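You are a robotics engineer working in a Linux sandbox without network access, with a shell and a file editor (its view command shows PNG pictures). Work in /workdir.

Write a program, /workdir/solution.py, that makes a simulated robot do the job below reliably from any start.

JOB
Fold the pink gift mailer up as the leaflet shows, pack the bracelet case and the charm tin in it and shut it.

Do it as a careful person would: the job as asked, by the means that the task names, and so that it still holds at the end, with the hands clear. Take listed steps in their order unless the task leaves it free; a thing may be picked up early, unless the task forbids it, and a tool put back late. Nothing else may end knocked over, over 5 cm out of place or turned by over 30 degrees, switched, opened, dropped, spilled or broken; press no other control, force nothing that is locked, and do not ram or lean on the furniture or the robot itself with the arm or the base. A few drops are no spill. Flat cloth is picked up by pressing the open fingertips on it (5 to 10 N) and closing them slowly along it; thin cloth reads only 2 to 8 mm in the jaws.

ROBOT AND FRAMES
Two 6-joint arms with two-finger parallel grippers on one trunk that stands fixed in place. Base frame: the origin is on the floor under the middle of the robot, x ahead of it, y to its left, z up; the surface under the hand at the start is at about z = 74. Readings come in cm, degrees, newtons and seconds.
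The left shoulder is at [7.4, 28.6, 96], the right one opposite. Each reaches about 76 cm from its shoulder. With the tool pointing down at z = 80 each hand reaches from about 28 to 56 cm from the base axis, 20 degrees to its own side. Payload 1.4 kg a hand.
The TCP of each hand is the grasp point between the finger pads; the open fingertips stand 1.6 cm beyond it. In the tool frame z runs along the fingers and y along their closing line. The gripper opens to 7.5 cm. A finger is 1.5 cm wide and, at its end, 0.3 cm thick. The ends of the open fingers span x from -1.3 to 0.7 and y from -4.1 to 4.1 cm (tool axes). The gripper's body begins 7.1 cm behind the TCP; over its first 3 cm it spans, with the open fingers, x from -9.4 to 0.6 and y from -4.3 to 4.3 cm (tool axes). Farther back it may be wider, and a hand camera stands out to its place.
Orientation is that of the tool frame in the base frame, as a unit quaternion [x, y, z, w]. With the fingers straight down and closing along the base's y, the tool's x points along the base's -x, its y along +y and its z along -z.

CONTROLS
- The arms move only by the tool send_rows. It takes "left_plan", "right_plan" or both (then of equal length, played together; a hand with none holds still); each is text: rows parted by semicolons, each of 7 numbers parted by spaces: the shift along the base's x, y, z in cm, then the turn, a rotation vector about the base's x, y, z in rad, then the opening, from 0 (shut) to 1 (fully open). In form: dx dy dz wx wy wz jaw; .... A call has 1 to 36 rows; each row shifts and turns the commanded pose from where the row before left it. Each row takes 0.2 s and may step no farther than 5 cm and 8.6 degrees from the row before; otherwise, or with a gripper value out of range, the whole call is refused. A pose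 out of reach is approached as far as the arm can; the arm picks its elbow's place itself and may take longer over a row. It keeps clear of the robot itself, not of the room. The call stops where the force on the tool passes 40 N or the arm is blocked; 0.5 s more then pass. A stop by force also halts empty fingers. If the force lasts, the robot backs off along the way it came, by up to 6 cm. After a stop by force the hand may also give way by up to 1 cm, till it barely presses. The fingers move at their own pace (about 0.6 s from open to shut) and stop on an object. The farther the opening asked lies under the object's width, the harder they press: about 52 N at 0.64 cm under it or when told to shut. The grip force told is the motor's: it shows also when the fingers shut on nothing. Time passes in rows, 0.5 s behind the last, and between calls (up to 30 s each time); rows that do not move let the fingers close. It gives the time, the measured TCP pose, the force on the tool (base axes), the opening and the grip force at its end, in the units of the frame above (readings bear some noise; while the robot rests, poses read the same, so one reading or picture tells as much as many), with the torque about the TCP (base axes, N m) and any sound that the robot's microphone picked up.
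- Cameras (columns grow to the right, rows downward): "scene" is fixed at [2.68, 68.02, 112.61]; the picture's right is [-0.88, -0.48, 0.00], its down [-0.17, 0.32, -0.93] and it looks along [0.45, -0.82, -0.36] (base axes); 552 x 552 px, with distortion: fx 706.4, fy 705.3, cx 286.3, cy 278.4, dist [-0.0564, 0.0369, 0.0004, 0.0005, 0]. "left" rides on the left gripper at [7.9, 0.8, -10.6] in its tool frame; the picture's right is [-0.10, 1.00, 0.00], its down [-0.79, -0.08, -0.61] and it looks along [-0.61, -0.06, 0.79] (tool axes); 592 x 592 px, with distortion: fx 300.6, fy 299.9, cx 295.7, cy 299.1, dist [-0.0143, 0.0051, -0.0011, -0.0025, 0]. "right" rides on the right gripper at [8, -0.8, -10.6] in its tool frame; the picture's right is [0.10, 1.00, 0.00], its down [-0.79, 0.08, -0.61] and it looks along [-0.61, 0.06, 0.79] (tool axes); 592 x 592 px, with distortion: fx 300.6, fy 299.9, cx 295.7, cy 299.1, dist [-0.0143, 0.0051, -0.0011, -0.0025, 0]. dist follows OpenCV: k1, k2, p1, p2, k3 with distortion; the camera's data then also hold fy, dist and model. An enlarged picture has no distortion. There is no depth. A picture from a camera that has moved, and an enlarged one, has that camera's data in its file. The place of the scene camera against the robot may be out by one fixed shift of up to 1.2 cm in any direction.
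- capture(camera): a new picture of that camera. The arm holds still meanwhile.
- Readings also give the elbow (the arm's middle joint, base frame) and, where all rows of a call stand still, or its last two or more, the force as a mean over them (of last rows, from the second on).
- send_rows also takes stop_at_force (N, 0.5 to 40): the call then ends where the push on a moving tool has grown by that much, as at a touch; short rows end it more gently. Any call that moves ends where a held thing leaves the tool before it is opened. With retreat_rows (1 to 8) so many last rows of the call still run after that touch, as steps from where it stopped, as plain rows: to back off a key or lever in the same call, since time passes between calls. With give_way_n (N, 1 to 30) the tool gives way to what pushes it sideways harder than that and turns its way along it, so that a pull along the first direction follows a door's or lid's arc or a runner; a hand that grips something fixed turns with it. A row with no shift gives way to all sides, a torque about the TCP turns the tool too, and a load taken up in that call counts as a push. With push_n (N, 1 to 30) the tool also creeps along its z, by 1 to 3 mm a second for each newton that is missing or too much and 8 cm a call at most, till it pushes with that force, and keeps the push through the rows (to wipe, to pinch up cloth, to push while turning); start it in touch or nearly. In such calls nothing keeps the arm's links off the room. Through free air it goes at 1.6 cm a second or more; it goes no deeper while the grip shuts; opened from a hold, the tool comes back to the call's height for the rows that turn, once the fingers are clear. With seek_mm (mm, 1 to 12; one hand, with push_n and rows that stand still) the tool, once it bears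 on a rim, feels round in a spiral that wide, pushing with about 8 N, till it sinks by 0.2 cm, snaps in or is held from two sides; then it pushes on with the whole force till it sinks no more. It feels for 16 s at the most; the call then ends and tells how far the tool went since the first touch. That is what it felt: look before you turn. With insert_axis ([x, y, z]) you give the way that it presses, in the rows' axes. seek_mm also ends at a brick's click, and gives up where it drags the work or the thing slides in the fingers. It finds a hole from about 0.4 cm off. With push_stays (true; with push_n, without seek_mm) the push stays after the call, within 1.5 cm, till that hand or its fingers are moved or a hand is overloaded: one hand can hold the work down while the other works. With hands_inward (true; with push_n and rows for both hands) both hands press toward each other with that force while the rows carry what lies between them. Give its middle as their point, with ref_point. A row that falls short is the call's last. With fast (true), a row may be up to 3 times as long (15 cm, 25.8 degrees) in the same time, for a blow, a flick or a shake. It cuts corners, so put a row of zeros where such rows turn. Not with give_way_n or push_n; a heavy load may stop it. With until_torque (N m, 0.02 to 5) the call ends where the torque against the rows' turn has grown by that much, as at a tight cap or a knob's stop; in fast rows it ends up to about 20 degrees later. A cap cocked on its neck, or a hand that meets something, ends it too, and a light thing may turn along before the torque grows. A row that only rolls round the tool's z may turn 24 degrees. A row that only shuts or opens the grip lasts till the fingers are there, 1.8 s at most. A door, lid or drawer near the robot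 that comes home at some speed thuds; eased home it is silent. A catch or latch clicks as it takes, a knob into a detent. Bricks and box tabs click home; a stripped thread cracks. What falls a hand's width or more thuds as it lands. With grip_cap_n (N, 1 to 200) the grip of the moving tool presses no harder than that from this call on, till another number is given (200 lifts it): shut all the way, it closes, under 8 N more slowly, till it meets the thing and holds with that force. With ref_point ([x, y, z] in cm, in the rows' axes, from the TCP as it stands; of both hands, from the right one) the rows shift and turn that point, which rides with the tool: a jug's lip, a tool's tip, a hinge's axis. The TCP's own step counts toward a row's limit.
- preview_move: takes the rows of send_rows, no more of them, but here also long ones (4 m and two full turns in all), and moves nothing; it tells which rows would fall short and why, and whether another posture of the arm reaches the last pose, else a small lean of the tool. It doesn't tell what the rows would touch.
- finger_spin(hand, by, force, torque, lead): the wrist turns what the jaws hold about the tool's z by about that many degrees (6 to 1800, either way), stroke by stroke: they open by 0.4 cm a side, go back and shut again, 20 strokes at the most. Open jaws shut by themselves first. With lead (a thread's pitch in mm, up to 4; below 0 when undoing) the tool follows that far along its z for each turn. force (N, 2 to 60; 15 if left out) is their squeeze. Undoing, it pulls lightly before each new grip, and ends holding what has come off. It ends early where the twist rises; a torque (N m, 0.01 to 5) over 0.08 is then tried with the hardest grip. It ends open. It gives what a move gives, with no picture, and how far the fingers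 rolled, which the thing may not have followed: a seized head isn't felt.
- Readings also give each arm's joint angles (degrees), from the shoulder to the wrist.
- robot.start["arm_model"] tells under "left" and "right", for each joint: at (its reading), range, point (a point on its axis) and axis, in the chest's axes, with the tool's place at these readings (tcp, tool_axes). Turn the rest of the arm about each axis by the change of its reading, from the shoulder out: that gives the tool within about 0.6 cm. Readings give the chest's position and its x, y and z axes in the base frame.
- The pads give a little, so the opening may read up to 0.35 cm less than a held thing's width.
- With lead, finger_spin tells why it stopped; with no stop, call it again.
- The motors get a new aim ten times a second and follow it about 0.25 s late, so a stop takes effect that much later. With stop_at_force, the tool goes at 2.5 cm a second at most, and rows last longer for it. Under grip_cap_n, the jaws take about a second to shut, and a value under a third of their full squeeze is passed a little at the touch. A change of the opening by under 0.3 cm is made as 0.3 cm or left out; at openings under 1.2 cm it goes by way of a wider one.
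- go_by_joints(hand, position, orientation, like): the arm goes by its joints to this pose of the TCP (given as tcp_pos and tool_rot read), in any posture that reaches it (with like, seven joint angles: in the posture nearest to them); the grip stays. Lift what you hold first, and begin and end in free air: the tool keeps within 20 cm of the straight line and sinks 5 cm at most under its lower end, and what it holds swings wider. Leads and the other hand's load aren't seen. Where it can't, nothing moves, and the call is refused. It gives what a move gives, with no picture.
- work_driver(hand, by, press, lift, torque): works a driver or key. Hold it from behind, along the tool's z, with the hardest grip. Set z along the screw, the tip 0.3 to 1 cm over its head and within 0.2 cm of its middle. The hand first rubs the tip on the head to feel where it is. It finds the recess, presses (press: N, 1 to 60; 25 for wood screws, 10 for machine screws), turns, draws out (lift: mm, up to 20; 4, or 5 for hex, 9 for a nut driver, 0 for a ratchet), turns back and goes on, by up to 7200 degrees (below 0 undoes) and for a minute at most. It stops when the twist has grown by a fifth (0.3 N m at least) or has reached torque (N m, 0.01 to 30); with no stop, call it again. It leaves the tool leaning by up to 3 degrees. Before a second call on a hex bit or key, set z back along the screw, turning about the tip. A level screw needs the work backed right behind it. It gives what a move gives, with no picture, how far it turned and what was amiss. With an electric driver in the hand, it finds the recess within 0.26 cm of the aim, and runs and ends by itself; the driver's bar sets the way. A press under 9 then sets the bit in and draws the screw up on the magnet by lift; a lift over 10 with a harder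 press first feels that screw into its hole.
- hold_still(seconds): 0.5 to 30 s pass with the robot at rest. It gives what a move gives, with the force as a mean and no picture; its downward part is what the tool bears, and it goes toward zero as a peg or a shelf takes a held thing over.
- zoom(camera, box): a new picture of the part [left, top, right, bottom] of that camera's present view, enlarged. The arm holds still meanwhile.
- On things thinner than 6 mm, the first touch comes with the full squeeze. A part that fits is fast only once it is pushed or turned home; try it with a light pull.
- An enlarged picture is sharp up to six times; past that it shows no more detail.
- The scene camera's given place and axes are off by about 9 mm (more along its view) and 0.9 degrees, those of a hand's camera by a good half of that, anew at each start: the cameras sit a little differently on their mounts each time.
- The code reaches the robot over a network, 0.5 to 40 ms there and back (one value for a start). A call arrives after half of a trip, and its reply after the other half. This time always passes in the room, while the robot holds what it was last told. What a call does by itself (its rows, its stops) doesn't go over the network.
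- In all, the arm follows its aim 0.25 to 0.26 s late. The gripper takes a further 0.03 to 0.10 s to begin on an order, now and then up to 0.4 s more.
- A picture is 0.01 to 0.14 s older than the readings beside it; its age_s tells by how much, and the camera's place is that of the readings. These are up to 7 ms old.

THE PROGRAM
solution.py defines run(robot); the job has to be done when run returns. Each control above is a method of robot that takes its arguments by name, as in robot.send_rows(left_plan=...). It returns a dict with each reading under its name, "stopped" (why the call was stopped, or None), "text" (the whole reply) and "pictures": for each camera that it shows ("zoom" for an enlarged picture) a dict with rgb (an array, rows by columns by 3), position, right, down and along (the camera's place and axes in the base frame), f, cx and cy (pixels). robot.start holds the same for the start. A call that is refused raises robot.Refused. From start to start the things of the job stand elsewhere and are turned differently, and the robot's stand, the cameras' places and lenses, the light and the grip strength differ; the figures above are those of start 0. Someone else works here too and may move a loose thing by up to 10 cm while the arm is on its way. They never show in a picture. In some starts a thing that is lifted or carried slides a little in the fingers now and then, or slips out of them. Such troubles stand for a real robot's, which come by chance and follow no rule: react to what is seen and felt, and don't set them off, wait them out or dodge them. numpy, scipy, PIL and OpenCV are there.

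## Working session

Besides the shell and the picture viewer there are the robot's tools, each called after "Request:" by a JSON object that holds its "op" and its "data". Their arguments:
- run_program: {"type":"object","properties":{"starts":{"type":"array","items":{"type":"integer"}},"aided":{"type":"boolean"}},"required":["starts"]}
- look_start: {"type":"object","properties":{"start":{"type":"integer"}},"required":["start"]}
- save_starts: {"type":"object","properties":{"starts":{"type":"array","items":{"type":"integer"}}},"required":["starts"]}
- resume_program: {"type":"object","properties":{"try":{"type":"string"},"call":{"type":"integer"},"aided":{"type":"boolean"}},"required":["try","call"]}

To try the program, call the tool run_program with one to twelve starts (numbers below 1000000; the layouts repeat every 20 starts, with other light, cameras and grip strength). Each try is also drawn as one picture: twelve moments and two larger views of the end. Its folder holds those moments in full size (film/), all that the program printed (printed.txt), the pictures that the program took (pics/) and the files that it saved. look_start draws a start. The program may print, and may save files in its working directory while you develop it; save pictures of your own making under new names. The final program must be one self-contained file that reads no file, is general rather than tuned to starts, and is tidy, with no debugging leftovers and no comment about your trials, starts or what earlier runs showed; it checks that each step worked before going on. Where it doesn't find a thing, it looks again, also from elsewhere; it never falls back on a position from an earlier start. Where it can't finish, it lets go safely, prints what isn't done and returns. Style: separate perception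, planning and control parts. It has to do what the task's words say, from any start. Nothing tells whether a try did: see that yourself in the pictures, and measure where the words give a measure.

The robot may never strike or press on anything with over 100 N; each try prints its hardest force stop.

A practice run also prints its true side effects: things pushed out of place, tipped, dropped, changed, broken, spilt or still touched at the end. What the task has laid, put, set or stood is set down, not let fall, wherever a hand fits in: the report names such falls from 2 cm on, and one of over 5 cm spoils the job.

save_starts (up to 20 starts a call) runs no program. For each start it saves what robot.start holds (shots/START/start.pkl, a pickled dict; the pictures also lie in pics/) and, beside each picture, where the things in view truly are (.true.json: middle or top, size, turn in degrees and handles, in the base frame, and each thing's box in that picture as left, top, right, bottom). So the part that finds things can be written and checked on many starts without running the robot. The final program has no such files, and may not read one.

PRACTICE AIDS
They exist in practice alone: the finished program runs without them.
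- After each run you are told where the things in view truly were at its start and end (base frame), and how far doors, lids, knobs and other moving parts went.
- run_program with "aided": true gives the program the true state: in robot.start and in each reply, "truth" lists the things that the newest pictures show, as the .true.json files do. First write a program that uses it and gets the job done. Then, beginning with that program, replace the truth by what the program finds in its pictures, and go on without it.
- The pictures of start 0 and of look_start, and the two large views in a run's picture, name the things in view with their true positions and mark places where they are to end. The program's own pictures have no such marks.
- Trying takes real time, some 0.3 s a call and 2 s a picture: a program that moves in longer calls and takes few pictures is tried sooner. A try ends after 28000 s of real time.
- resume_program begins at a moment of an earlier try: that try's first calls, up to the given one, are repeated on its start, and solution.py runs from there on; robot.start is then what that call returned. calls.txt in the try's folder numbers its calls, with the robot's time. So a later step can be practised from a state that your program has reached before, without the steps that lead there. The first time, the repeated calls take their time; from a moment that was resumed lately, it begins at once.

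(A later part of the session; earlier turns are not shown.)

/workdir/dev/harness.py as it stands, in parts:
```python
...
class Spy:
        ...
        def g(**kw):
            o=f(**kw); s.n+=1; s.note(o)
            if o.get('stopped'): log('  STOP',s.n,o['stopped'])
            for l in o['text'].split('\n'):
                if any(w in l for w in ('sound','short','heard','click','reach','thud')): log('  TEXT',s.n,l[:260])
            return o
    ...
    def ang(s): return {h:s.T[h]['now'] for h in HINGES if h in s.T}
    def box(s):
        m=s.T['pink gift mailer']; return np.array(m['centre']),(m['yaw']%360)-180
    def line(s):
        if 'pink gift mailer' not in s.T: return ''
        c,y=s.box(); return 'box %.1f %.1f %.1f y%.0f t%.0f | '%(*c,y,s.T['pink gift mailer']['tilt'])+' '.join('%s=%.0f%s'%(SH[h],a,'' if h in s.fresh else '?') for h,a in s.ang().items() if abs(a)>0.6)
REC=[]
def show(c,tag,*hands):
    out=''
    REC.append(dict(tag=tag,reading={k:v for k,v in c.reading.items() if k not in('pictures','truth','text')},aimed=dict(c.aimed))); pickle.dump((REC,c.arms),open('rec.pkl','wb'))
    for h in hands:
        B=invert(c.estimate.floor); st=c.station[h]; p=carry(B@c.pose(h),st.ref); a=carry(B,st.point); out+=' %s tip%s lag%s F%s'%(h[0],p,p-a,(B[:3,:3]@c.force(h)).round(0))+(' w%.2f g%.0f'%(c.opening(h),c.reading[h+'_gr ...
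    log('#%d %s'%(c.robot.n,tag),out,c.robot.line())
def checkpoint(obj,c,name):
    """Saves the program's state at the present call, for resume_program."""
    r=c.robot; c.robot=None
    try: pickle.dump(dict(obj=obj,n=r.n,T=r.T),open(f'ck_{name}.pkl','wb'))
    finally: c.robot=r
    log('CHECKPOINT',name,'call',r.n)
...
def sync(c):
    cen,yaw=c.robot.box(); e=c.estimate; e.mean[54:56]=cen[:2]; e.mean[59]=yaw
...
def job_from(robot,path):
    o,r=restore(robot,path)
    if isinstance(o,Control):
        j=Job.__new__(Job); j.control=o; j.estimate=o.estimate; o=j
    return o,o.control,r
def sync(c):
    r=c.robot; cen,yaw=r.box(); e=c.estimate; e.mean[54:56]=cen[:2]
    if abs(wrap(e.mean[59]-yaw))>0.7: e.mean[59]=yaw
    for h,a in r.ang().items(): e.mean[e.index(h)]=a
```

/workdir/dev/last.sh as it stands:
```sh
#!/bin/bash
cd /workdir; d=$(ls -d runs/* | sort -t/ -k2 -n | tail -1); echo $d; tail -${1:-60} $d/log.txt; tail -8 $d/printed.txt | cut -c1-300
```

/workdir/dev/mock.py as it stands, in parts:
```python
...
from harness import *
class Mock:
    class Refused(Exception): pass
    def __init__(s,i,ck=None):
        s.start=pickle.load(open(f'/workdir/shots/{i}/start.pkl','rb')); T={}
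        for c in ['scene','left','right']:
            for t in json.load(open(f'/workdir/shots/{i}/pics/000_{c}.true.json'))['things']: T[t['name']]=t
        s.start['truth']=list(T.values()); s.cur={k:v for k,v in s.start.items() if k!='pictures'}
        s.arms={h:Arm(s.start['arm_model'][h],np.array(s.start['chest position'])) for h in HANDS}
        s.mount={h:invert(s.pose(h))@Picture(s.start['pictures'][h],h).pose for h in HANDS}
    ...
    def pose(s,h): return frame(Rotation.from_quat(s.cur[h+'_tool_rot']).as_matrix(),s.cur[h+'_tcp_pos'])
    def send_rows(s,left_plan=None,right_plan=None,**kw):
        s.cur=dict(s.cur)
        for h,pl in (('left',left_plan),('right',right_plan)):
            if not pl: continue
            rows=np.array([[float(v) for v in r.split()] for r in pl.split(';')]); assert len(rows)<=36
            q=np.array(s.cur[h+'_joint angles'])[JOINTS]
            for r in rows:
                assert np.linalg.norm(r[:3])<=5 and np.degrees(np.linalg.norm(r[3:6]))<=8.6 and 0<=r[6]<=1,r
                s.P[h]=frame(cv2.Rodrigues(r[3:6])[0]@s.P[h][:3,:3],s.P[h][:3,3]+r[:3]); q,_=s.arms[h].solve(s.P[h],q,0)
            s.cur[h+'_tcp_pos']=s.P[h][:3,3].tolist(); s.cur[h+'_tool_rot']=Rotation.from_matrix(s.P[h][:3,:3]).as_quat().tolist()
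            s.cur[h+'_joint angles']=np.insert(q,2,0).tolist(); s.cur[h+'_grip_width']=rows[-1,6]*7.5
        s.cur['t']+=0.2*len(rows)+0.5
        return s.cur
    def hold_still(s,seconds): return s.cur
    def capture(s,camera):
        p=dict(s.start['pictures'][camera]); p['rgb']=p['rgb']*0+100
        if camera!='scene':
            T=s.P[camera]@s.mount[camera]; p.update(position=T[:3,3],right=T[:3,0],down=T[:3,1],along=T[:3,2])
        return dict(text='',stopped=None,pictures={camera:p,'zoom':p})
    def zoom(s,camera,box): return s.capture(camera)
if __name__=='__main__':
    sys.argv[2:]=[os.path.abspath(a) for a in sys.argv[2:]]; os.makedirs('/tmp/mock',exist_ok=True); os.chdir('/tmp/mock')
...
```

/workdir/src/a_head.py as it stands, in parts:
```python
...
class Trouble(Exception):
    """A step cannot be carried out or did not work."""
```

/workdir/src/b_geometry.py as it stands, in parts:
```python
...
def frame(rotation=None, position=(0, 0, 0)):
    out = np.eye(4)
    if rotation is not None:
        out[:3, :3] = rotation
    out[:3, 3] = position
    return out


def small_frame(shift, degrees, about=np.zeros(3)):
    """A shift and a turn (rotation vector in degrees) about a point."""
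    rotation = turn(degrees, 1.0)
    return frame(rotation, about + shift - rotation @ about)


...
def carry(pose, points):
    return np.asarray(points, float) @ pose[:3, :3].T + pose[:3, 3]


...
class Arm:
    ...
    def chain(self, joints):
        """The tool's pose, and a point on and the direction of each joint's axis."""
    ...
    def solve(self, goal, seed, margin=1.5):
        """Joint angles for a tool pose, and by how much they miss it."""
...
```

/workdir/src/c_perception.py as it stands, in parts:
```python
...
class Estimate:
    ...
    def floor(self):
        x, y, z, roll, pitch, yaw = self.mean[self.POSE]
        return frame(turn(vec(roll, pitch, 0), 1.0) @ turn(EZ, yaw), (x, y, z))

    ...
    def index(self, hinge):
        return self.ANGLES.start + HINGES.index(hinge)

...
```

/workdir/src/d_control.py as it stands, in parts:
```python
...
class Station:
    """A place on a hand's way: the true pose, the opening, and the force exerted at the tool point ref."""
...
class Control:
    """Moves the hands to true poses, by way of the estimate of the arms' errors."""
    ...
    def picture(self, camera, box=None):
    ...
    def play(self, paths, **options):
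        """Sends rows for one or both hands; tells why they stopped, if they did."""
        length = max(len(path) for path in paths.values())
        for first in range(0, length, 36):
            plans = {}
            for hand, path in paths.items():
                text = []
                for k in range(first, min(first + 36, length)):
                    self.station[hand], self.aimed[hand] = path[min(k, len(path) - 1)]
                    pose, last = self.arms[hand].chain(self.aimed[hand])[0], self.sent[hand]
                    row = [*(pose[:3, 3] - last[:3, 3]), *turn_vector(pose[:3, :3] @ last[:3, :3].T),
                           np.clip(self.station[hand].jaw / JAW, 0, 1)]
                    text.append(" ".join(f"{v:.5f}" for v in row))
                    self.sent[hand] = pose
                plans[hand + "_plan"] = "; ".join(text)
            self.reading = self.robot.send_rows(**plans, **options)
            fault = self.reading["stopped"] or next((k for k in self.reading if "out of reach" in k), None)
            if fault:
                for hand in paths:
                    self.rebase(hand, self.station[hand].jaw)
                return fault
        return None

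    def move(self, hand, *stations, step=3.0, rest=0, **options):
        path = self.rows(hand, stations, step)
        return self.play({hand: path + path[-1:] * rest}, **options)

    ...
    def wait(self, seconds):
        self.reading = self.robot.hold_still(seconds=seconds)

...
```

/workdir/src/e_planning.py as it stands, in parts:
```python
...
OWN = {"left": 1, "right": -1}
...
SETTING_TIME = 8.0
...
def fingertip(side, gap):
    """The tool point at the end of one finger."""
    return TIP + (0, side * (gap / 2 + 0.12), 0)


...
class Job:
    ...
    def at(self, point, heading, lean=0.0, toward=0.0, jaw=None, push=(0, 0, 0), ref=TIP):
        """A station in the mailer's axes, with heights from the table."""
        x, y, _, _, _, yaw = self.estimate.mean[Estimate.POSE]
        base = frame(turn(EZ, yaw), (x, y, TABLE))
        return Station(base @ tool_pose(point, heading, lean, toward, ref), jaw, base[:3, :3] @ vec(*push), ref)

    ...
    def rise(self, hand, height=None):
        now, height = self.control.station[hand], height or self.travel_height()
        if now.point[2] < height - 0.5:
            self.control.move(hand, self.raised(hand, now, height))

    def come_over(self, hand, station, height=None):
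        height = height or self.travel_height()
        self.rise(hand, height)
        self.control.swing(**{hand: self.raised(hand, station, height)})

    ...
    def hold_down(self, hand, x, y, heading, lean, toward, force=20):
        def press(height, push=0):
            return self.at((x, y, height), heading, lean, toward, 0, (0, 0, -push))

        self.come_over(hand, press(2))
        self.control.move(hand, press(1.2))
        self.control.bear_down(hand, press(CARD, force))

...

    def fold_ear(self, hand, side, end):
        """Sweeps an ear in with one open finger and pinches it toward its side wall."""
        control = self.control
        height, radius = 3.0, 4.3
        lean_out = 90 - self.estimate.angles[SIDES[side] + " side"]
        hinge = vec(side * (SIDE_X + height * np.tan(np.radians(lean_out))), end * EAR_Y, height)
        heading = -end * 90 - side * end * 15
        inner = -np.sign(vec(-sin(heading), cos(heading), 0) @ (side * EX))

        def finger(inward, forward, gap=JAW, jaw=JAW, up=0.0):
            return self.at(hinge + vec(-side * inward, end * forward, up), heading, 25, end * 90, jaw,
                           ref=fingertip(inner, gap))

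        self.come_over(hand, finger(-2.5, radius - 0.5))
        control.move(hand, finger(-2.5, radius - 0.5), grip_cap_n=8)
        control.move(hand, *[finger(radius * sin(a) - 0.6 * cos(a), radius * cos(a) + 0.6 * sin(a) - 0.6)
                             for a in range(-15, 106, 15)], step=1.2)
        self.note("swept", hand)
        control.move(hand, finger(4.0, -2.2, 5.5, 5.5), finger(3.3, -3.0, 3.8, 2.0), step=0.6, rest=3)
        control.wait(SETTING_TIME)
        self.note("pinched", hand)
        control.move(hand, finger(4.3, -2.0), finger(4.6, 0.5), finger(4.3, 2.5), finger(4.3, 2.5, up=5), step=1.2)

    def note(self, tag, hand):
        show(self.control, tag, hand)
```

```bash
cd /workdir; head -22 runs/024_start14/log.txt | cut -c1-190 | sed 's/out of reach, approached as far as the arm can//'; cat dev/fitclear3.py; ls runs/*/ | grep -v -E "^(calls.txt|film|film.png|log.txt|pics|printed.txt|solution.py|rec.pkl|)$" | tr '\n' ' '
```

```text
#77 start  box 38.2 3.9 74.1 y-3 t0 | I=9 fS=80 fFE=-1 fBE=-1 nS=79 nFE=-1
#81 hold  r tip[ -0.82 -17.82   0.  ] lag[-0.82 -0.82 -0.55] F[-1. -1. 22.] box 38.1 3.8 74.1 y-3 t0 | I=9 fS=80 fFE=-1? fBE=-1 nS=79 nFE=-1
  STOP 83 stopped in row 2 (left hand): the arm was blocked; the commanded pose is now the measured one
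#84 swept  l tip[5.46 7.21 3.  ] lag[0.59 1.01 0.15] F[-4.  4.  1.] w7.50 g0 box 36.6 3.4 74.1 y1 t0 | R=1 I=9 fS=115 fFE=2 fBE=-1 nS=79 nFE=-1?
#86 pinched  l tip[6.13 4.61 3.02] lag[0.25 0.28 0.17] F[-4.  2.  1.] w1.93 g0 box 36.5 3.4 74.2 y1 t0 | R=1 I=9 fS=98 fFE=1 fBE=-1 nS=79 nFE=-1?
#88 ear  box 35.1 3.7 74.1 y6 t0 | R=1 I=9 fS=80 fFE=1 fBE=-1 nS=78? nFE=-1?
  TEXT 90 left hand : row 17 (row 17: the arm would meet the robot's body; short by 0.9 cm and 1.0 degrees)
  TEXT 91 left hand : row 1 (row 1: the arm would meet the robot's body; short by 2.3 cm and 1.0 degrees)
  TEXT 92 left hand : row 1 (row 1: the arm would meet the robot's body; short by 1.0 cm and 1.0 degrees)
#92 swept  l tip[-13.66   9.49   9.81] lag[-0.  0. -0.] F[ 2. -0.  2.] w7.50 g0 box 35.1 3.7 74.1 y6 t0 | R=1 I=9 fS=80? fFE=1? fBE=-1 nS=78
#94 pinched  l tip[-6.08  4.4   2.74] lag[-0.11  0.07 -0.11] F[-1.  1.  0.] w2.02 g0 box 35.1 3.8 74.1 y5 t0 | R=1 I=9 fS=80? fFE=1? fBE=-1 nS=94
#96 ear  box 35.2 3.8 74.1 y5 t0 | R=1 I=9 fS=80? fFE=1 fBE=-1 nS=79
#105 hold  l tip[-0.18 12.49  0.28] lag[-0.18  0.49 -0.5 ] F[ 2.  2. 19.] box 35.1 3.7 74.1 y6 t0 | R=2 I=9 fS=80 fFE=1 fBE=-1 nS=79
#108 swept  r tip[ 6.38 -5.8   3.69] lag[1.51 0.39 0.84] F[-6. -4.  2.] w7.50 g0 box 35.1 3.7 74.1 y6 t0 | R=2 I=9 fS=122 fFE=1 fBE=1 nS=79
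#110 pinched  r tip[ 7.3  -3.53  3.79] lag[1.42 0.8  0.94] F[-2. -2.  2.] w1.93 g0 box 35.1 3.7 74.1 y6 t0 | R=2 I=9 fS=101 fFE=1 fBE=1 nS=79
#112 ear  box 35.0 3.7 74.2 y5 t0 | R=2 I=9 fS=80 fFE=1 fBE=1 nS=79
  TEXT 114 right hand : row 14 (row 14: the arm would meet the robot's body; short by 0.3 cm and 0.0 degrees)
  TEXT 115 right hand : row 1 (row 1: the arm would meet the robot's body; short by 2.1 cm and 1.0 degrees)
  TEXT 116 right hand : row 1 (row 1: the arm would meet the robot's body; short by 1.1 cm and 0.0 degrees)
#116 swept  r tip[-14.49  -9.28   9.77] lag[ 0. -0. -0.] F[3. 1. 1.] w7.45 g0 box 35.0 3.7 74.2 y5 t0 | R=2 I=9 fS=80 fFE=1 fBE=1 nS=79
#118 pinched  r tip[-6.29 -4.28  2.96] lag[-0.36  0.05  0.11] F[ 0. -2.  8.] w2.15 g1 box 35.0 3.7 74.1 y5 t0 | R=2 I=9 fS=80 fFE=1 fBE=1 nS=90
#120 ear  box 35.0 3.7 74.1 y5 t0 | R=2 I=9 fS=80 fFE=1 fBE=1 nS=79
from harness import *
from scipy.optimize import least_squares
out,arms=pickle.load(open('/workdir/runs/010_start14/probe.pkl','rb'))
D=[];B=[]
for kind,k,p,why,lp,lq,j in out:
    if k is None or 'meet' not in why or k<1: continue
    p=p.copy(); p[:3,3]+= vec(0.375,0,0) if kind=='body' else vec(0,-0.375,0)
    q,m=arms['right'].solve(p,arms['right'].rest)
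    if m<0.1: (B if 'body' in why else D).append((p,lp,arms['right'].chain(q)[1],arms['left'].chain(lq)[1]))
print(len(D),len(B))
def seg(a,b,n=14): return a+(b-a)*np.linspace(0,1,n)[:,None]
def balls(T,P,x):
    a=carry(T,(x[0],0,x[1])); b=carry(T,(x[2],0,x[3]))
    S=[np.c_[seg(a,b),np.linspace(x[4],x[5],14)]]
    S.append(np.c_[seg(P[2],P[3]),np.full(14,x[6])]); S.append(np.c_[seg(P[3],P[4],5),np.full(5,x[7])]); S.append(np.c_[seg(P[4],P[5],4),np.full(4,x[8])])
    return np.vstack(S)
def gap(d,x):
    A,C=balls(d[0],d[2],x),balls(d[1],d[3],x); g=np.linalg.norm(A[:,None,:3]-C[None,:,:3],axis=2)-A[:,3:]-C[None,:,3]
    return g.min(),np.unravel_index(g.argmin(),g.shape)
best=None
for x0 in ([-4.4,-13,0,0,5,5,4,4,4],[-4.4,-13,-4,-4,5,5,4,5,5],[0,-13,0,0,5,3,4,4,4],[-4.4,-13,0,0,6,2,5,5,5]):
    s=least_squares(lambda x:[gap(d,x)[0] for d in D],x0,loss='soft_l1',f_scale=0.3)
    r=np.array([gap(d,s.x)[0] for d in D]); print(s.x,r.std(),np.percentile(r,[0,5,50,95,100]))
    if best is None or s.cost<best.cost: best=s
import collections; print(collections.Counter(tuple(int(v) for v in gap(d,best.x)[1]) for d in D))
runs/002_start15/: runs/003_start7/: runs/004_start14/: data.pkl runs/005_start14/: runs/006_start14/: data.pkl runs/007_start14/: runs/008_start14/: ck_cal.pkl runs/009_start14/: runs/010_start14/: probe.pkl runs/011_start14/: runs/012_start14/: runs/013_start14/: runs/014_start14/: runs/015_start14/: runs/016_start14/: runs/017_start14/: runs/018_start14/: runs/019_start14/: runs/020_start14/: ck_side55.pkl runs/021_start14/: runs/022_start14/: runs/023_start14/: ck_sides.pkl runs/024_start14/: ck_ears.pkl 
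```

View /workdir/runs/024_start14/film.png

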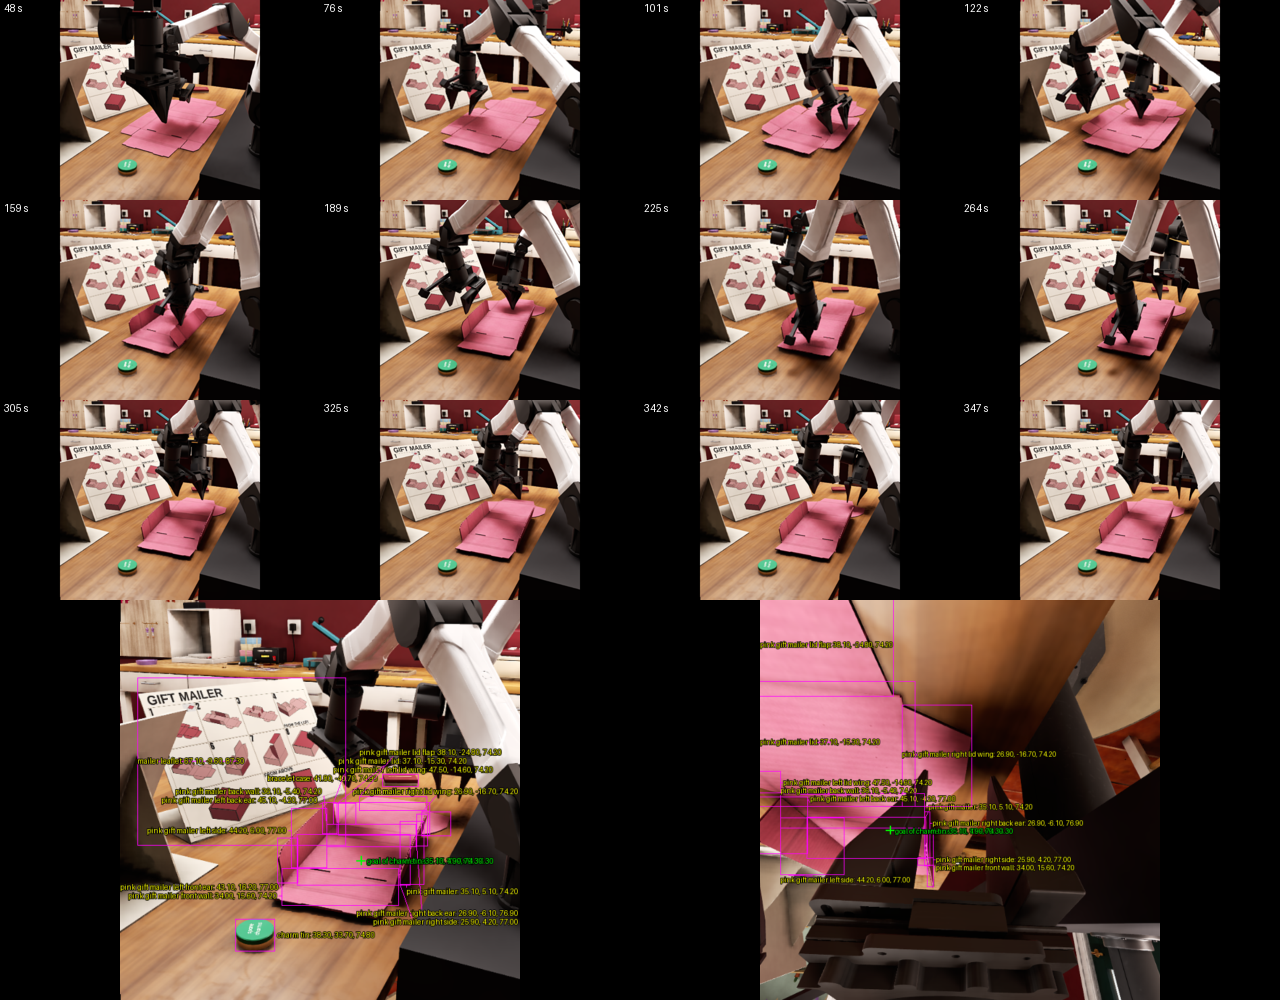

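```bash
cd /workdir/dev; timeout 500 python3 fitclear3.py 2>&1 | tail -8; sed -n 1,40p ../runs/010_start14/solution.py | cut -c1-220
```

```text
189 112
[-5.69 -8.76  2.9   3.48  3.92  0.07  5.48  4.84  4.05] 0.9624196330146725 [-3.46 -1.29 -0.02  1.39  3.71]
[ -4.83  -7.91  -3.61 -17.56   4.32   2.04   5.51   4.85   3.93] 1.1293935203199927 [-4.19 -1.35  0.02  1.56  6.25]
[  8.58 -14.12  -5.07  -8.07  -1.77   4.22   5.37   4.84  -0.03] 0.9532824128152622 [-4.1  -1.36 -0.    1.45  3.9 ]
[-5.61 -8.64  3.72  5.55  3.97 -0.54  5.5   4.84  3.01] 0.965786195361941 [-3.58 -1.31 -0.02  1.38  3.68]
Counter({(32, 32): 52, (13, 32): 21, (13, 13): 13, (32, 13): 13, (27, 32): 10, (32, 27): 9, (32, 31): 9, (31, 32): 8, (32, 30): 8, (30, 32): 7, (13, 31): 3, (32, 24): 3, (13, 12): 3, (26, 32): 2, (4, 13): 2, (32, 26): 2, (32, 3): 2, (13, 30): 2, (32, 25): 2, (32, 0): 2, (32, 5): 2, (5, 13): 1, (25, 32): 1, (0, 32): 1, (32, 18): 1, (11, 13): 1, (4, 32): 1, (23, 32): 1, (4, 27): 1, (13, 8): 1, (32, 9): 1, (13, 4): 1, (32, 10): 1, (32, 22): 1, (13, 27): 1})
import sys,re; sys.path.insert(0,'/workdir/dev')
from harness import *
def probe(c,h,pre,a,b,n=24):
    ps=pre+[a]+[blend(a,b,k/n,TIP) for k in range(1,n+1)]; last=c.sent[h]; rows=[]
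    for p in ps:
        rows.append(' '.join('%.4f'%v for v in [*(p[:3,3]-last[:3,3]),*turn_vector(p[:3,:3]@last[:3,:3].T),c.jaw[h]])); last=p
    t=c.robot.r.preview_move(**{h+'_plan':'; '.join(rows)})['text']
    m=re.search(r'\(row (\d+): ([^;]*); short by ([\d.]+)',t)
    if not m: return None,ps[-1],'free'
    k=int(m.group(1))-1
    return k-len(pre),ps[k],m.group(2)
def run(robot):
    c,r=restore(robot,'/workdir/runs/008_start14/ck_cal.pkl'); c.robot=r; e=c.estimate
    rng=np.random.default_rng(1); out=[]
    c.swing(left=tool((26,50,92),0),right=tool((36,-10,88),40))
    for i in range(150):
        hd=rng.uniform(-50,150); ln=rng.uniform(0,40); tw=rng.uniform(0,360); y=rng.uniform(-15,12); z=rng.choice([74,74,80,86])
        a,b=tool((34,y,z),hd,ln,tw),tool((16,y,z),hd,ln,tw)
        k,p,why=probe(c,'right',[],a,b); out.append(('body',k,p,why,c.read_pose('left'),c.joints('left'),0.0))
    for lp in [tool((38,4,80),-90,20,90),tool((38,4,80),-40),tool((36,2,80),-130,15,45),tool((36,2,80),40,15,90)]:
        c.swing(right=tool((30,-30,88),40)); c.swing(left=lp); c.move('left',lp,rest=2)
        for i in range(60):
            hd=rng.uniform(-50,150); ln=rng.uniform(0,40); tw=rng.uniform(180,360); x=rng.uniform(28,46); z=rng.choice([74,80,80,86,92])
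            a,b=tool((x,-18,z),hd,ln,tw),tool((x,6,z),hd,ln,tw)
            k,p,why=probe(c,'right',[],a,b,32); out.append(('hand',k,p,why,c.read_pose('left'),c.joints('left'),0.0))
    pickle.dump((out,c.arms),open('probe.pkl','wb'))
    import collections; log(collections.Counter((o[0],o[3][:40]) for o in out))
```

```bash
cd /workdir; cat > dev/clear.py <<'E'
from harness import *
X=[-5.69,-8.76,2.9,3.48,3.92,0.07,5.48,4.84,4.05]
def seg(a,b,n=14): return a+(b-a)*np.linspace(0,1,n)[:,None]
def balls(T,P,x=X):
    a=carry(T,(x[0],0,x[1])); b=carry(T,(x[2],0,x[3]))
    return np.vstack([np.c_[seg(a,b),np.linspace(x[4],x[5],14)],np.c_[seg(P[2],P[3]),np.full(14,x[6])],np.c_[seg(P[3],P[4],5),np.full(5,x[7])],np.c_[seg(P[4],P[5],4),np.full(4,x[8])]])
def hand_gap(a,b):
    A,C=balls(*a[:2]),balls(*b[:2]); return (np.linalg.norm(A[:,None,:3]-C[None,:,:3],axis=2)-A[:,3:]-C[None,:,3]).min()
def body_gap(a):
    T,P=a[:2]; pts=np.array([T[:3,3],P[5],P[4],P[3]]); return (pts[:,0]-vec(17.8,20.5,20.5,20.5)).min()
def hull(T,jaw):
    """corner points of fingers, body and camera"""
    p=[FINGER_HULL*(1,s,1)+(0,s*jaw/2,0) for s in (1,-1)]
    p=[np.c_[q[:,0],np.clip(q[:,1],-4.3,4.3),np.minimum(q[:,2],1.6)] for q in p]
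    body=[(x,y,z) for x in (-9.4,0.6) for y in (-4.3,4.3) for z in (-7.1,-10.1)]
    cam=[(x,y,z) for x in (6,11) for y in (-3,3) for z in (-9,-13)]
    return carry(T,np.vstack(p)),carry(T,body),carry(T,cam)
if __name__=='__main__':
    out,arms=pickle.load(open('/workdir/runs/010_start14/probe.pkl','rb')); g=[]
    for kind,k,p,why,lp,lq,j in out:
        if k is None or 'body' not in why or k<1: continue
        q,m=arms['right'].solve(p,arms['right'].rest)
        if m<0.1: g.append(body_gap(arms['right'].chain(q)))
    print(np.percentile(g,[0,5,25,50,75,95,100]))
E
cd dev; python3 clear.py; cd ..; python3 - <<'E'
s=open('dev/mock.py').read()
s=s.replace("from harness import *","from harness import *\nfrom clear import *")
a=s.index("    def send_rows"); b=s.index("    def hold_still")
s=s[:a]+'''    def send_rows(s,left_plan=None,right_plan=None,**kw):
        s.cur=dict(s.cur); s.k=getattr(s,'k',0)+1
        R={h:np.array([[float(v) for v in r.split()] for r in pl.split(';')]) for h,pl in (('left',left_plan),('right',right_plan)) if pl}
        q={h:np.array(s.cur[h+'_joint angles'])[JOINTS] for h in HANDS}; n=len(next(iter(R.values()))); assert n<=36; G=[]
        for k in range(n):
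            for h in R:
                r=R[h][k]; assert np.linalg.norm(r[:3])<=5 and np.degrees(np.linalg.norm(r[3:6]))<=8.6 and 0<=r[6]<=1,r
                s.P[h]=frame(cv2.Rodrigues(r[3:6])[0]@s.P[h][:3,:3],s.P[h][:3,3]+r[:3]); q[h],_=s.arms[h].solve(s.P[h],q[h],0)
            C={h:s.arms[h].chain(q[h]) for h in HANDS}
            G.append((hand_gap(C['left'],C['right']),min(body_gap(C[h]) for h in R),min(np.vstack(hull(C[h][0],0)[1:])[:,2].min() for h in R)-TABLE))
        G=np.min(G,0)
        if (G<(2.0,2.0,0.7)).any():
            fr=[f for f in traceback.extract_stack() if 'planning' in f.filename or 'solution' in f.filename]
            print('CLOSE call',s.k,list(R),'hands %.1f body %.1f table %.1f'%tuple(G),' > '.join('%s:%d'%(f.name,f.lineno) for f in fr))
        for h in R:
            s.cur[h+'_tcp_pos']=s.P[h][:3,3].tolist(); s.cur[h+'_tool_rot']=Rotation.from_matrix(s.P[h][:3,:3]).as_quat().tolist()
            s.cur[h+'_joint angles']=np.insert(q[h],2,0).tolist(); s.cur[h+'_grip_width']=R[h][-1,6]*7.5
            s.cur.pop(h+'_mean force',None); s.cur[h+'_force']=list(-CONTROL[0].station[h].push)
        s.cur['t']+=0.2*n+0.5
        return s.cur
'''+s[b:]
s=s.replace("class Mock:","CONTROL=[None]\n_play=Control.play\ndef play(self,*a,**k): CONTROL[0]=self; return _play(self,*a,**k)\nControl.play=play\nclass Mock:")
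open('dev/mock.py','w').write(s)
s=open('src/d_control.py').read()
s=s.replace('''                return fault
        return None
''','''                raise Trouble(f"a move was cut short: {fault}")
''').replace('"""Sends rows for one or both hands; tells why they stopped, if they did."""','"""Sends rows for one or both hands."""').replace("return self.play(","self.play(")
open('src/d_control.py','w').write(s)
s=open('dev/harness.py').read()
s=s.replace("def line(s):","def line(s,only=None):").replace("for h,a in s.ang().items() if abs(a)>0.6)","for h,a in s.ang().items() if abs(a-s.__dict__.setdefault('seen',{}).get(h,0))>0.9 and not s.seen.update({h:a}))")
s=s.replace("return 'box %.1f %.1f %.1f y%.0f t%.0f | '%(*c,y,s.T['pink gift mailer']['tilt'])+","b='box %.1f %.1f %.1f y%.0f t%.0f | '%(*c,y,s.T['pink gift mailer']['tilt']); k=np.r_[c,y/4,s.T['pink gift mailer']['tilt']/4]\n        if np.abs(k-s.__dict__.get('lastbox',0)).max()<0.15: b='| '\n        else: s.lastbox=k\n        return b+")
s=s.replace("c,y=s.box(); b=","c,y=s.box(); b=").replace("' %s tip%s lag%s F%s'%(h[0],p,p-a,","' %s%s lag%s F%s'%(h[0],(p+(0,0,0.15)).round(1),(p-a).round(1),")
open('dev/harness.py','w').write(s)
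E
grep -n "def line" -A6 dev/harness.py | cut -c1-150
```

```text
[-11.84  -8.84  -2.49  -0.86   1.47   6.99   8.73]
32:    def line(s,only=None):
33-        if 'pink gift mailer' not in s.T: return ''
34-        c,y=s.box(); b='box %.1f %.1f %.1f y%.0f t%.0f | '%(*c,y,s.T['pink gift mailer']['tilt']); k=np.r_[c,y/4,s.T['pink gift mailer']['tilt']/4]
35-        if np.abs(k-s.__dict__.get('lastbox',0)).max()<0.15: b='| '
36-        else: s.lastbox=k
37-        return b+' '.join('%s=%.0f%s'%(SH[h],a,'' if h in s.fresh else '?') for h,a in s.ang().items() if abs(a-s.__dict__.setdefault('seen',{}).ge
38-REC=[]
```

```bash
cd /workdir/dev; cat > fitbody.py <<'E'
from clear import *
from scipy.optimize import least_squares
out,arms=pickle.load(open('/workdir/runs/010_start14/probe.pkl','rb')); B=[]
for kind,k,p,why,lp,lq,j in out:
    if k is None or 'body' not in why or k<1: continue
    q,m=arms['right'].solve(p,arms['right'].rest)
    if m<0.1: B.append(arms['right'].chain(q))
def gap(a,x):
    T,P=a[:2]
    S=np.vstack([np.c_[seg(carry(T,(x[3],0,x[4])),carry(T,(x[5],0,x[6]))),np.linspace(x[7],x[8],14)],np.c_[seg(P[3],P[4],4),np.full(4,x[9])],np.c_[seg(P[4],P[5],4),np.full(4,x[10])]])
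    d=np.hypot(np.maximum(S[:,0]-x[0],0),np.maximum(np.maximum(x[1]-S[:,2],S[:,2]-x[2]),0))-S[:,3]
    return d.min()
for x0 in ([12,84,92,-4.4,-13,0,0,5,5,5,5],[10,86,88,0,-13,0,0,7,7,5,5],[10,84,100,-4.4,-13,-4,-5,5,7,5,5]):
    s=least_squares(lambda x:[gap(b,x) for b in B],x0,loss='soft_l1',f_scale=0.3); r=np.array([gap(b,s.x) for b in B]); print(s.x,np.percentile(r,[0,5,25,50,75,95,100]))
E
python3 fitbody.py
```

```text
[ 53.84  25.6   51.95  12.02  47.04  -5.87 -24.83   0.   -32.9    6.22  31.82] [-0. -0. -0. -0. -0. -0. -0.]
[  5.03  80.41  80.45  11.71 -12.83  -2.02  -4.22  10.32  14.4    1.17  17.45] [-4.75 -3.41 -0.6   0.    0.71  1.9   2.43]
[ 24.37  74.38  92.32  -7.65 -11.62   9.61  -0.12  -0.     0.    -0.     0.  ] [-0. -0. -0. -0. -0. -0. -0.]
```

```bash
cd /workdir; python3 - <<'E'
s=open('src/e_planning.py').read()
a=s.index("    def fold_ear"); b=s.index("    def note")
s=s[:a]+'''    def fold_ear(self, hand, side, end):
        """Sweeps an ear in with one finger and pinches it toward its side wall with the other."""
        control = self.control
        height, radius = 1.8, 5.0
        hinge = vec(side * (SIDE_X + 0.2), end * EAR_Y, height)
        heading = -end * 90
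        inner = -np.sign(vec(-sin(heading), cos(heading), 0) @ (side * EX))

        def finger(inward, forward, gap, up=0.0, jaw=None):
            return self.at(hinge + vec(-side * inward, end * forward, up), heading, 35, end * 90,
                           gap if jaw is None else jaw, ref=fingertip(inner, gap))

        def sweeping(angle, gap):
            return finger(radius * sin(angle) - 0.5 * cos(angle), radius * cos(angle) + 0.6 * sin(angle), gap)

        self.come_over(hand, finger(-3.0, radius, 0))
        control.move(hand, finger(-3.0, radius, 0), grip_cap_n=10)
        for angle, gap in ((0, 0), (15, 0), (30, 0), (45, 2), (60, 4), (75, 6), (90, 7.5), (105, 7.5), (120, 6.5), (130, 5)):
            control.move(hand, sweeping(angle, gap), step=1.0)
            self.note(f"sweep {angle}", hand)
        control.move(hand, finger(3.9, -3.1, 4.2, jaw=2.5), step=0.6, rest=3)
        control.wait(SETTING_TIME)
        self.note("pinched", hand)
        control.move(hand, *[sweeping(a, JAW) for a in (115, 95, 75, 60)], step=1.2)

'''+s[b:]
open('src/e_planning.py','w').write(s)
E
cat > solution.py <<'E'
import sys,re; sys.path.insert(0,'/workdir/dev')
from harness import *
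def run(robot):
    j,c,r=job_from(robot,'/workdir/runs/023_start14/ck_sides.pkl')
    def look(t): c.picture('scene'); sync(c); show(c,t)
    look('start'); j.hold_down('right',0,-6,80,32,-90); show(c,'hold','right')
    j.fold_ear('left',1,1); look('ear')
    j.come_over('left',j.at((-6,13,9),-90,35,90,0)); c.picture('scene')
    j.fold_ear('left',-1,1); look('ear')
    j.rise('left'); checkpoint(j,c,'ears')
E
python3 dev/mock.py 14 runs/023_start14/ck_sides.pkl 2>&1 | tail -8 | cut -c1-200
```

```text
mock ok
```

Request:
{"op": "resume_program", "data": {"try": "023_start14", "call": 76, "aided": true}}

```text
start 14: the program crashed; ended at 210 s after 35 calls; force stops 1, the hardest at 41 N; side effects: gift mailer is still touched; gift mailer front is still touched; gift mailer right front ear is still touched; picture: runs/025_start14/film.png
truly, at the start (base frame, cm): pink gift mailer middle [38.2, 3.9, 74.1], turned 177.0 degrees; bracelet case middle [41.8, -40.7, 74.9], turned 24.0 degrees; pink gift mailer inside top [38.2, 3.7, 74.3], turned 177.0 degrees; charm tin middle [38.3, 33.7, 74.8], turned -66.0 degrees; pink gift mailer wall top middle [38.8, 17.6, 74.1], turned to -0.0 degrees (shut 90.0, open 0.0); pink gift mailer front wall middle [38.7, 14.4, 74.1], turned to -0.0 degrees (shut 90.0, open 0.0); pink gift mailer inner wall middle [38.9, 20.7, 74.1], turned to -0.0 degrees (shut 90.0, open 0.0); pink gift mailer right front ear middle [27.2, 14.6, 74.1], turned to -0.0 degrees (shut 90.0, open 0.0); pink gift mailer left front ear middle [50.1, 13.6, 74.1], turned to -0.0 degrees (shut 90.0, open 0.0); pink gift mailer right lid wing middle [26.8, -16.5, 74.1], turned to 0.0 degrees (shut 90.0, open 0.0); pink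 gift mailer right side middle [26.7, 4.4, 74.1], turned to -0.0 degrees (shut 90.0, open 0.0); pink gift mailer lid middle [37.2, -16.6, 74.1], turned to 0.0 degrees (shut 90.0, open 0.0); pink gift mailer right back ear middle [26.2, -5.9, 74.1], turned to 0.0 degrees (shut 90.0, open 0.0); pink gift mailer back wall middle [37.7, -6.7, 74.1], turned to -0.0 degrees (shut 90.0, open 0.0); pink gift mailer lid flap middle [36.8, -26.2, 74.1], turned to 0.0 degrees (shut 90.0, open 0.0); pink gift mailer left side middle [49.7, 3.3, 74.1], turned to -0.0 degrees (shut 90.0, open 0.0)
truly, at the end (base frame, cm): pink gift mailer middle [37.7, 3.4, 74.3], turned 180.0 degrees; bracelet case middle [41.8, -40.7, 74.9], turned 24.0 degrees; pink gift mailer inside top [37.7, 3.2, 74.5], turned 180.0 degrees; charm tin middle [38.3, 33.7, 74.8], turned -66.0 degrees; pink gift mailer back wall middle [37.6, -7.1, 74.1], turned to 1.3 degrees (shut 90.0, open 0.0); pink gift mailer right front ear middle [30.9, 13.6, 76.9], turned to 14.1 degrees (shut 90.0, open 0.0); pink gift mailer right back ear middle [30.0, -6.9, 76.7], turned to -0.3 degrees (shut 90.0, open 0.0); pink gift mailer left back ear middle [46.8, -7.0, 76.9], turned to -1.3 degrees (shut 90.0, open 0.0); pink gift mailer right side middle [30.1, 3.4, 77.0], turned to 113.2 degrees (shut 90.0, open 0.0); pink gift mailer left side middle [46.8, 3.2, 77.1], turned to 79.8 degrees (shut 90.0, open 0.0); pink gift mailer front wall middle [37.7, 13.9, 74.3], turned to -4.8 degrees (shut 90.0, open 0.0); pink gift mailer wall top middle [37.8, 17.1, 74.1], turned to 3.6 degrees (shut 90.0, open 0.0); pink gift mailer inner wall middle [37.8, 20.2, 74.6], turned to 9.3 degrees (shut 90.0, open 0.0); pink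 gift mailer lid middle [37.5, -17.1, 74.2], turned to -0.1 degrees (shut 90.0, open 0.0); pink gift mailer right lid wing middle [27.1, -17.4, 74.2], turned to 0.1 degrees (shut 90.0, open 0.0); pink gift mailer left lid wing middle [47.9, -17.6, 74.2], turned to 0.1 degrees (shut 90.0, open 0.0)
truly, parts that move: pink gift mailer wall top turns from 90 (shut) to 0 (open) degrees: -0 at the start, -0 to 5.4 on the way, 3.6 at the end; pink gift mailer front wall turns from 90 (shut) to 0 (open) degrees: -0 at the start, -8.7 to -0 on the way, -4.8 at the end; pink gift mailer inner wall turns from 90 (shut) to 0 (open) degrees: -0 at the start, -0 to 9.3 on the way, 9.3 at the end; pink gift mailer right front ear turns from 90 (shut) to 0 (open) degrees: -0 at the start, -0.7 to 14.1 on the way, 14.1 at the end; pink gift mailer left front ear turns from 90 (shut) to 0 (open) degrees: -0 at the start, -1.1 to 30.4 on the way, 14.2 at the end; pink gift mailer right lid wing turns from 90 (shut) to 0 (open) degrees: 0 at the start, 0 to 0.1 on the way, 0.1 at the end; pink gift mailer right side turns from 90 (shut) to 0 (open) degrees: -0 at the start, -0 to 113.2 on the way, 113.2 at the end; pink gift mailer lid turns from 90 (shut) to 0 (open) degrees: 0 at the start, -0.4 to 0.5 on the way, -0.1 at the end
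Traceback (most recent call last):
  File "solution.py", line 9, in run
    j.fold_ear('left',-1,1); look('ear')
    ~~~~~~~~~~^^^^^^^^^^^^^
  File "/workdir/src/e_planning.py", line 163, in fold_ear
    control.move(hand, sweeping(angle, gap), step=1.0)
    ~~~~~~~~~~~~^^^^^^^^^^^^^^^^^^^^^^^^^^^^^^^^^^^^^^
  File "/workdir/src/d_control.py", line 142, in move
    self.play({hand: path + path[-1:] * rest}, **options)
    ~~~~~~~~~^^^^^^^^^^^^^^^^^^^^^^^^^^^^^^^^^^^^^^^^^^^^
  File "/workdir/src/d_control.py", line 138, in play
    raise Trouble(f"a move was cut short: {fault}")
harness.Trouble: a move was cut short: stopped in row 2 (left hand): the force on the tool passed its limit at 41 N (the readings are from after the stop); the commanded pose is now the measured one
```

```bash
cd /workdir; dev/last.sh
```

```text
runs/025_start14
#77 start  box 38.2 3.9 74.1 y-3 t0 | I=9 fS=80 fFE=-1? fBE=-1 nS=79
#82 hold  r[-0.6 -6.8  0.1] lag[-0.6 -0.8 -0.8] F[-0. -1. 22.] | 
#85 sweep 0  l[ 9.6 12.4  1.7] lag[ 0.2  0.1 -0.1] F[ 8. -0. -2.] | fS=84 fFE=6
#86 sweep 15  l[ 8.4 12.4  1.8] lag[ 0.3  0.1 -0. ] F[ 7.  2. -3.] | fS=92 fFE=12
#87 sweep 30  l[ 7.1 12.1  1.8] lag[ 0.3  0.1 -0. ] F[ 8.  1. -3.] | fS=94 fFE=25
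#88 sweep 45  l[ 6.5 11.9  1.8] lag[ 0.8  0.6 -0. ] F[ 5.  5. -0.] w1.98 g0 box 38.1 3.8 74.3 y-3 t1 | F=-3 B=1 fS=100 fFE=26
#89 sweep 60  l[ 6.1 11.6  1.8] lag[ 1.4  1.2 -0. ] F[-1.  9.  3.] w3.95 g0 box 38.1 3.8 74.4 y-3 t2 | F=-6 R=2 fS=103 fFE=29
#90 sweep 75  l[ 5.9 11.5  1.8] lag[1.7 2.3 0. ] F[-3. 14.  9.] w6.00 g0 | F=-7 R=3 fS=105
#91 sweep 90  l[ 5.6 10.9  1.8] lag[ 1.8  3.  -0. ] F[-1. 21. 15.] w7.42 g0 box 37.9 3.3 74.4 y-3 t2 | F=-8 R=5 B=2 fS=106 fFE=30 nS=78
#92 sweep 105  l[ 5.6 10.4  1.8] lag[1.7 3.8 0. ] F[-1. 25. 17.] w7.42 g0 box 37.9 2.8 74.4 y-3 t2 | fBE=-2 nS=76
#93 sweep 120  l[7.4 8.1 1.7] lag[ 3.1  2.8 -0.1] F[ 2. 15.  8.] w6.72 g0 box 37.9 2.8 74.5 y-4 t2 | fS=107 nS=74
#94 sweep 130  l[7.9 7.1 1.8] lag[ 3.2  2.5 -0. ] F[ 8. 14.  6.] w5.22 g0 | 
#96 pinched  l[7.1 4.8 2. ] lag[2.2 0.6 0.2] F[3. 3. 3.] w2.40 g0 box 37.9 2.7 74.3 y-4 t2 | F=-5 R=1 fS=109 fFE=20
#98 ear  box 36.8 3.7 74.2 y3 t0 | F=-2 B=0 fS=99 fFE=19
#104 sweep 0  l[-9.2 12.2  2. ] lag[ 0.2 -0.1  0.2] F[-5. -1.  2.] | F=0 fS=80 fFE=14? fBE=-1 nS=87 nFE=7
#105 sweep 15  l[-8.  12.3  1.9] lag[-0.  -0.   0.1] F[-5. -2.  1.] | nS=96 nFE=10
#106 sweep 30  l[-7.5 12.1  1.8] lag[-0.7  0.2 -0. ] F[-7.  2.  3.] | nS=101 nFE=13
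#107 sweep 45  l[-7.4 11.9  1.6] lag[-1.7  0.6 -0.2] F[-8.  6.  5.] w1.95 g0 box 36.9 3.7 74.2 y3 t1 | F=-3 nS=106
#108 sweep 60  l[-7.3 11.5  1.3] lag[-2.5  1.2 -0.5] F[-8.  7.  7.] w3.92 g0 box 37.0 3.6 74.2 y2 t1 | 
#109 sweep 75  l[-6.9 10.9  1. ] lag[-2.7  1.7 -0.8] F[-8.  7.  6.] w5.90 g0 box 37.4 3.5 74.3 y1 t1 | nS=109
#110 sweep 90  l[-6.6 10.7  0.7] lag[-2.7  2.8 -1.1] F[-9. 15. 20.] w7.40 g0 box 37.7 3.4 74.3 y0 t1 | F=-4 R=3 nS=111
  STOP 111 stopped in row 2 (left hand): the force on the tool passed its limit at 41 N (the readings are from after the stop); the commanded pose is now the measured one
    control.move(hand, sweeping(angle, gap), step=1.0)
    ~~~~~~~~~~~~^^^^^^^^^^^^^^^^^^^^^^^^^^^^^^^^^^^^^^
  File "/workdir/src/d_control.py", line 142, in move
    self.play({hand: path + path[-1:] * rest}, **options)
    ~~~~~~~~~^^^^^^^^^^^^^^^^^^^^^^^^^^^^^^^^^^^^^^^^^^^^
  File "/workdir/src/d_control.py", line 138, in play
    raise Trouble(f"a move was cut short: {fault}")
harness.Trouble: a move was cut short: stopped in row 2 (left hand): the force on the tool passed its limit at 41 N (the readings are from after the stop); the commanded pose is now the measured one
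```

```bash
cd /workdir; python3 - <<'E'
s=open('src/e_planning.py').read()
a=s.index("    def fold_ear"); b=s.index("    def note")
s=s[:a]+'''    def grip_side(self, hand, side, y):
        """Takes a standing side wall by its top edge and keeps it nearly upright."""
        def grip(angle, jaw):
            station = self.at((side * (SIDE_X + 3.0 / np.tan(np.radians(angle))), y, 3.2), -OWN[hand] * 90, 30,
                              OWN[hand] * 90, jaw)
            tilt = small_frame(0.0, self.estimate.floor[:3, 1] * side * 4, station.point)
            return Station(tilt @ station.pose, jaw)

        angle = self.estimate.angles[SIDES[side] + " side"]
        self.come_over(hand, grip(angle, 4))
        self.control.move(hand, grip(angle, 4), step=2, grip_cap_n=30)
        self.control.move(hand, grip(86, 0), rest=5)

    def let_go(self, hand, jaw=4):
        self.control.grip(hand, jaw, rows=3)
        self.rise(hand)

    def fold_ear(self, hand, side, end):
        """Sweeps an ear in to the end of its hinge's travel and lets the crease set."""
        control = self.control
        height, radius = 2.5, 4.8
        hinge = vec(side * (SIDE_X + 0.15), end * EAR_Y, height)

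        def finger(angle, force=0.0, clear=0.7):
            along, normal = vec(-side * sin(angle), end * cos(angle), 0), vec(side * cos(angle), end * sin(angle), 0)
            return self.at(hinge + radius * along + clear * normal, -end * 90, 35, end * 90, 0, -force * normal)

        self.come_over(hand, finger(0, clear=2.6))
        control.move(hand, finger(0, clear=2.6))
        for angles in ((0, 15, 30, 45), (60, 75, 90), (105, 120, 135)):
            control.move(hand, *[finger(a, a / 70) for a in angles], step=1.0)
            self.note(f"sweep {angles[-1]}", hand)
        control.wait(SETTING_TIME)
        self.note("held", hand)
        control.move(hand, *[finger(a) for a in (120, 100, 80, 60)], step=1.5)

'''+s[b:]
open('src/e_planning.py','w').write(s)
E
cat > solution.py <<'E'
import sys,re; sys.path.insert(0,'/workdir/dev')
from harness import *
def run(robot):
    j,c,r=job_from(robot,'/workdir/runs/023_start14/ck_sides.pkl')
    def look(t): c.picture('scene'); sync(c); show(c,t)
    look('start')
    for end,sw,ho in ((1,'left','right'),(-1,'right','left')):
        for s in (1,-1):
            j.come_over(sw,j.at((s*11,end*13,9),-end*90,35,end*90,0))
            j.grip_side(ho,s,-end*4); look('grip'); show(c,'grip',ho)
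            j.fold_ear(sw,s,end); j.rise(sw); j.let_go(ho); look('ear')
    checkpoint(j,c,'ears')
E
python3 dev/mock.py 14 runs/023_start14/ck_sides.pkl 2>&1 | tail -18 | cut -c1-200
```

```text
CLOSE call 10 ['left'] hands 1.9 body 21.6 table 4.2 run:11 > fold_ear:175
CLOSE call 36 ['right'] hands 2.0 body 18.1 table 5.1 run:11 > fold_ear:175
CLOSE call 49 ['right'] hands 1.4 body 9.0 table 5.2 run:11 > fold_ear:175
mock ok
```

```bash
cd /workdir; sed -i 's/-OWN\[hand\] \* 90, 30,/-OWN[hand] * 90, 35,/; s/-end \* 90, 35, end \* 90, 0, -force/-end * 90, 38, end * 90, 0, -force/' src/e_planning.py; python3 dev/mock.py 14 runs/023_start14/ck_sides.pkl 2>&1 | tail -18 | cut -c1-200
```

```text
mock ok
```

Request:
{"op": "resume_program", "data": {"try": "023_start14", "call": 76, "aided": true}}

```text
start 14: the program ran to its end; ended at 288 s after 66 calls; force stops 0; side effects: none; picture: runs/026_start14/film.png
truly, at the start (base frame, cm): pink gift mailer middle [38.2, 3.9, 74.1], turned 177.0 degrees; bracelet case middle [41.8, -40.7, 74.9], turned 24.0 degrees; pink gift mailer inside top [38.2, 3.7, 74.3], turned 177.0 degrees; charm tin middle [38.3, 33.7, 74.8], turned -66.0 degrees; pink gift mailer wall top middle [38.8, 17.6, 74.1], turned to -0.0 degrees (shut 90.0, open 0.0); pink gift mailer front wall middle [38.7, 14.4, 74.1], turned to -0.0 degrees (shut 90.0, open 0.0); pink gift mailer inner wall middle [38.9, 20.7, 74.1], turned to -0.0 degrees (shut 90.0, open 0.0); pink gift mailer right front ear middle [27.2, 14.6, 74.1], turned to -0.0 degrees (shut 90.0, open 0.0); pink gift mailer left front ear middle [50.1, 13.6, 74.1], turned to -0.0 degrees (shut 90.0, open 0.0); pink gift mailer right lid wing middle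 [26.8, -16.5, 74.1], turned to 0.0 degrees (shut 90.0, open 0.0); pink gift mailer right side middle [26.7, 4.4, 74.1], turned to -0.0 degrees (shut 90.0, open 0.0); pink gift mailer lid middle [37.2, -16.6, 74.1], turned to 0.0 degrees (shut 90.0, open 0.0); pink gift mailer right back ear middle [26.2, -5.9, 74.1], turned to 0.0 degrees (shut 90.0, open 0.0); pink gift mailer back wall middle [37.7, -6.7, 74.1], turned to -0.0 degrees (shut 90.0, open 0.0); pink gift mailer lid flap middle [36.8, -26.2, 74.1], turned to 0.0 degrees (shut 90.0, open 0.0); pink gift mailer left side middle [49.7, 3.3, 74.1], turned to -0.0 degrees (shut 90.0, open 0.0)
truly, at the end (base frame, cm): pink gift mailer middle [39.4, 3.6, 74.1], turned 179.0 degrees; bracelet case middle [41.8, -40.7, 74.9], turned 24.0 degrees; pink gift mailer inside top [39.4, 3.4, 74.3], turned 179.0 degrees; charm tin middle [38.3, 33.7, 74.8], turned -66.0 degrees; pink gift mailer right back ear middle [32.9, -4.0, 77.5], turned to 81.8 degrees (shut 90.0, open 0.0); pink gift mailer right front ear middle [33.3, 11.2, 77.5], turned to 87.9 degrees (shut 90.0, open 0.0); pink gift mailer right side middle [30.2, 3.8, 77.0], turned to 79.7 degrees (shut 90.0, open 0.0); pink gift mailer back wall middle [39.1, -6.9, 74.2], turned to 0.0 degrees (shut 90.0, open 0.0); pink gift mailer left back ear middle [45.5, -4.2, 77.5], turned to 83.0 degrees (shut 90.0, open 0.0); pink gift mailer lid middle [38.9, -16.9, 74.2], turned to -0.0 degrees (shut 90.0, open 0.0); pink gift mailer right lid wing middle [28.5, -17.0, 74.2], turned to 0.3 degrees (shut 90.0, open 0.0); pink gift mailer front wall middle [39.6, 14.1, 74.2], turned to 0.1 degrees (shut 90.0, open 0.0); pink gift mailer wall top middle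 [39.7, 17.3, 74.2], turned to 0.5 degrees (shut 90.0, open 0.0); pink gift mailer left front ear middle [45.8, 11.0, 77.5], turned to 85.5 degrees (shut 90.0, open 0.0); pink gift mailer inner wall middle [39.8, 20.4, 74.7], turned to 9.3 degrees (shut 90.0, open 0.0); pink gift mailer left side middle [48.5, 3.4, 77.0], turned to 80.2 degrees (shut 90.0, open 0.0)
truly, parts that move: pink gift mailer wall top turns from 90 (shut) to 0 (open) degrees: -0 at the start, -0 to 0.6 on the way, 0.5 at the end; pink gift mailer front wall turns from 90 (shut) to 0 (open) degrees: -0 at the start, -0 to 0.4 on the way, 0.1 at the end; pink gift mailer inner wall turns from 90 (shut) to 0 (open) degrees: -0 at the start, -0 to 9.3 on the way, 9.3 at the end; pink gift mailer right front ear turns from 90 (shut) to 0 (open) degrees: -0 at the start, -0.7 to 149.3 on the way, 87.9 at the end; pink gift mailer left front ear turns from 90 (shut) to 0 (open) degrees: -0 at the start, -1.1 to 145.3 on the way, 85.5 at the end; pink gift mailer right lid wing turns from 90 (shut) to 0 (open) degrees: 0 at the start, 0 to 0.3 on the way, 0.3 at the end; pink gift mailer right side turns from 90 (shut) to 0 (open) degrees: -0 at the start, -0 to 85.5 on the way, 79.7 at the end; pink gift mailer lid turns from 90 (shut) to 0 (open) degrees: 0 at the start, -0.3 to 0.1 on the way, -0 at the end
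```

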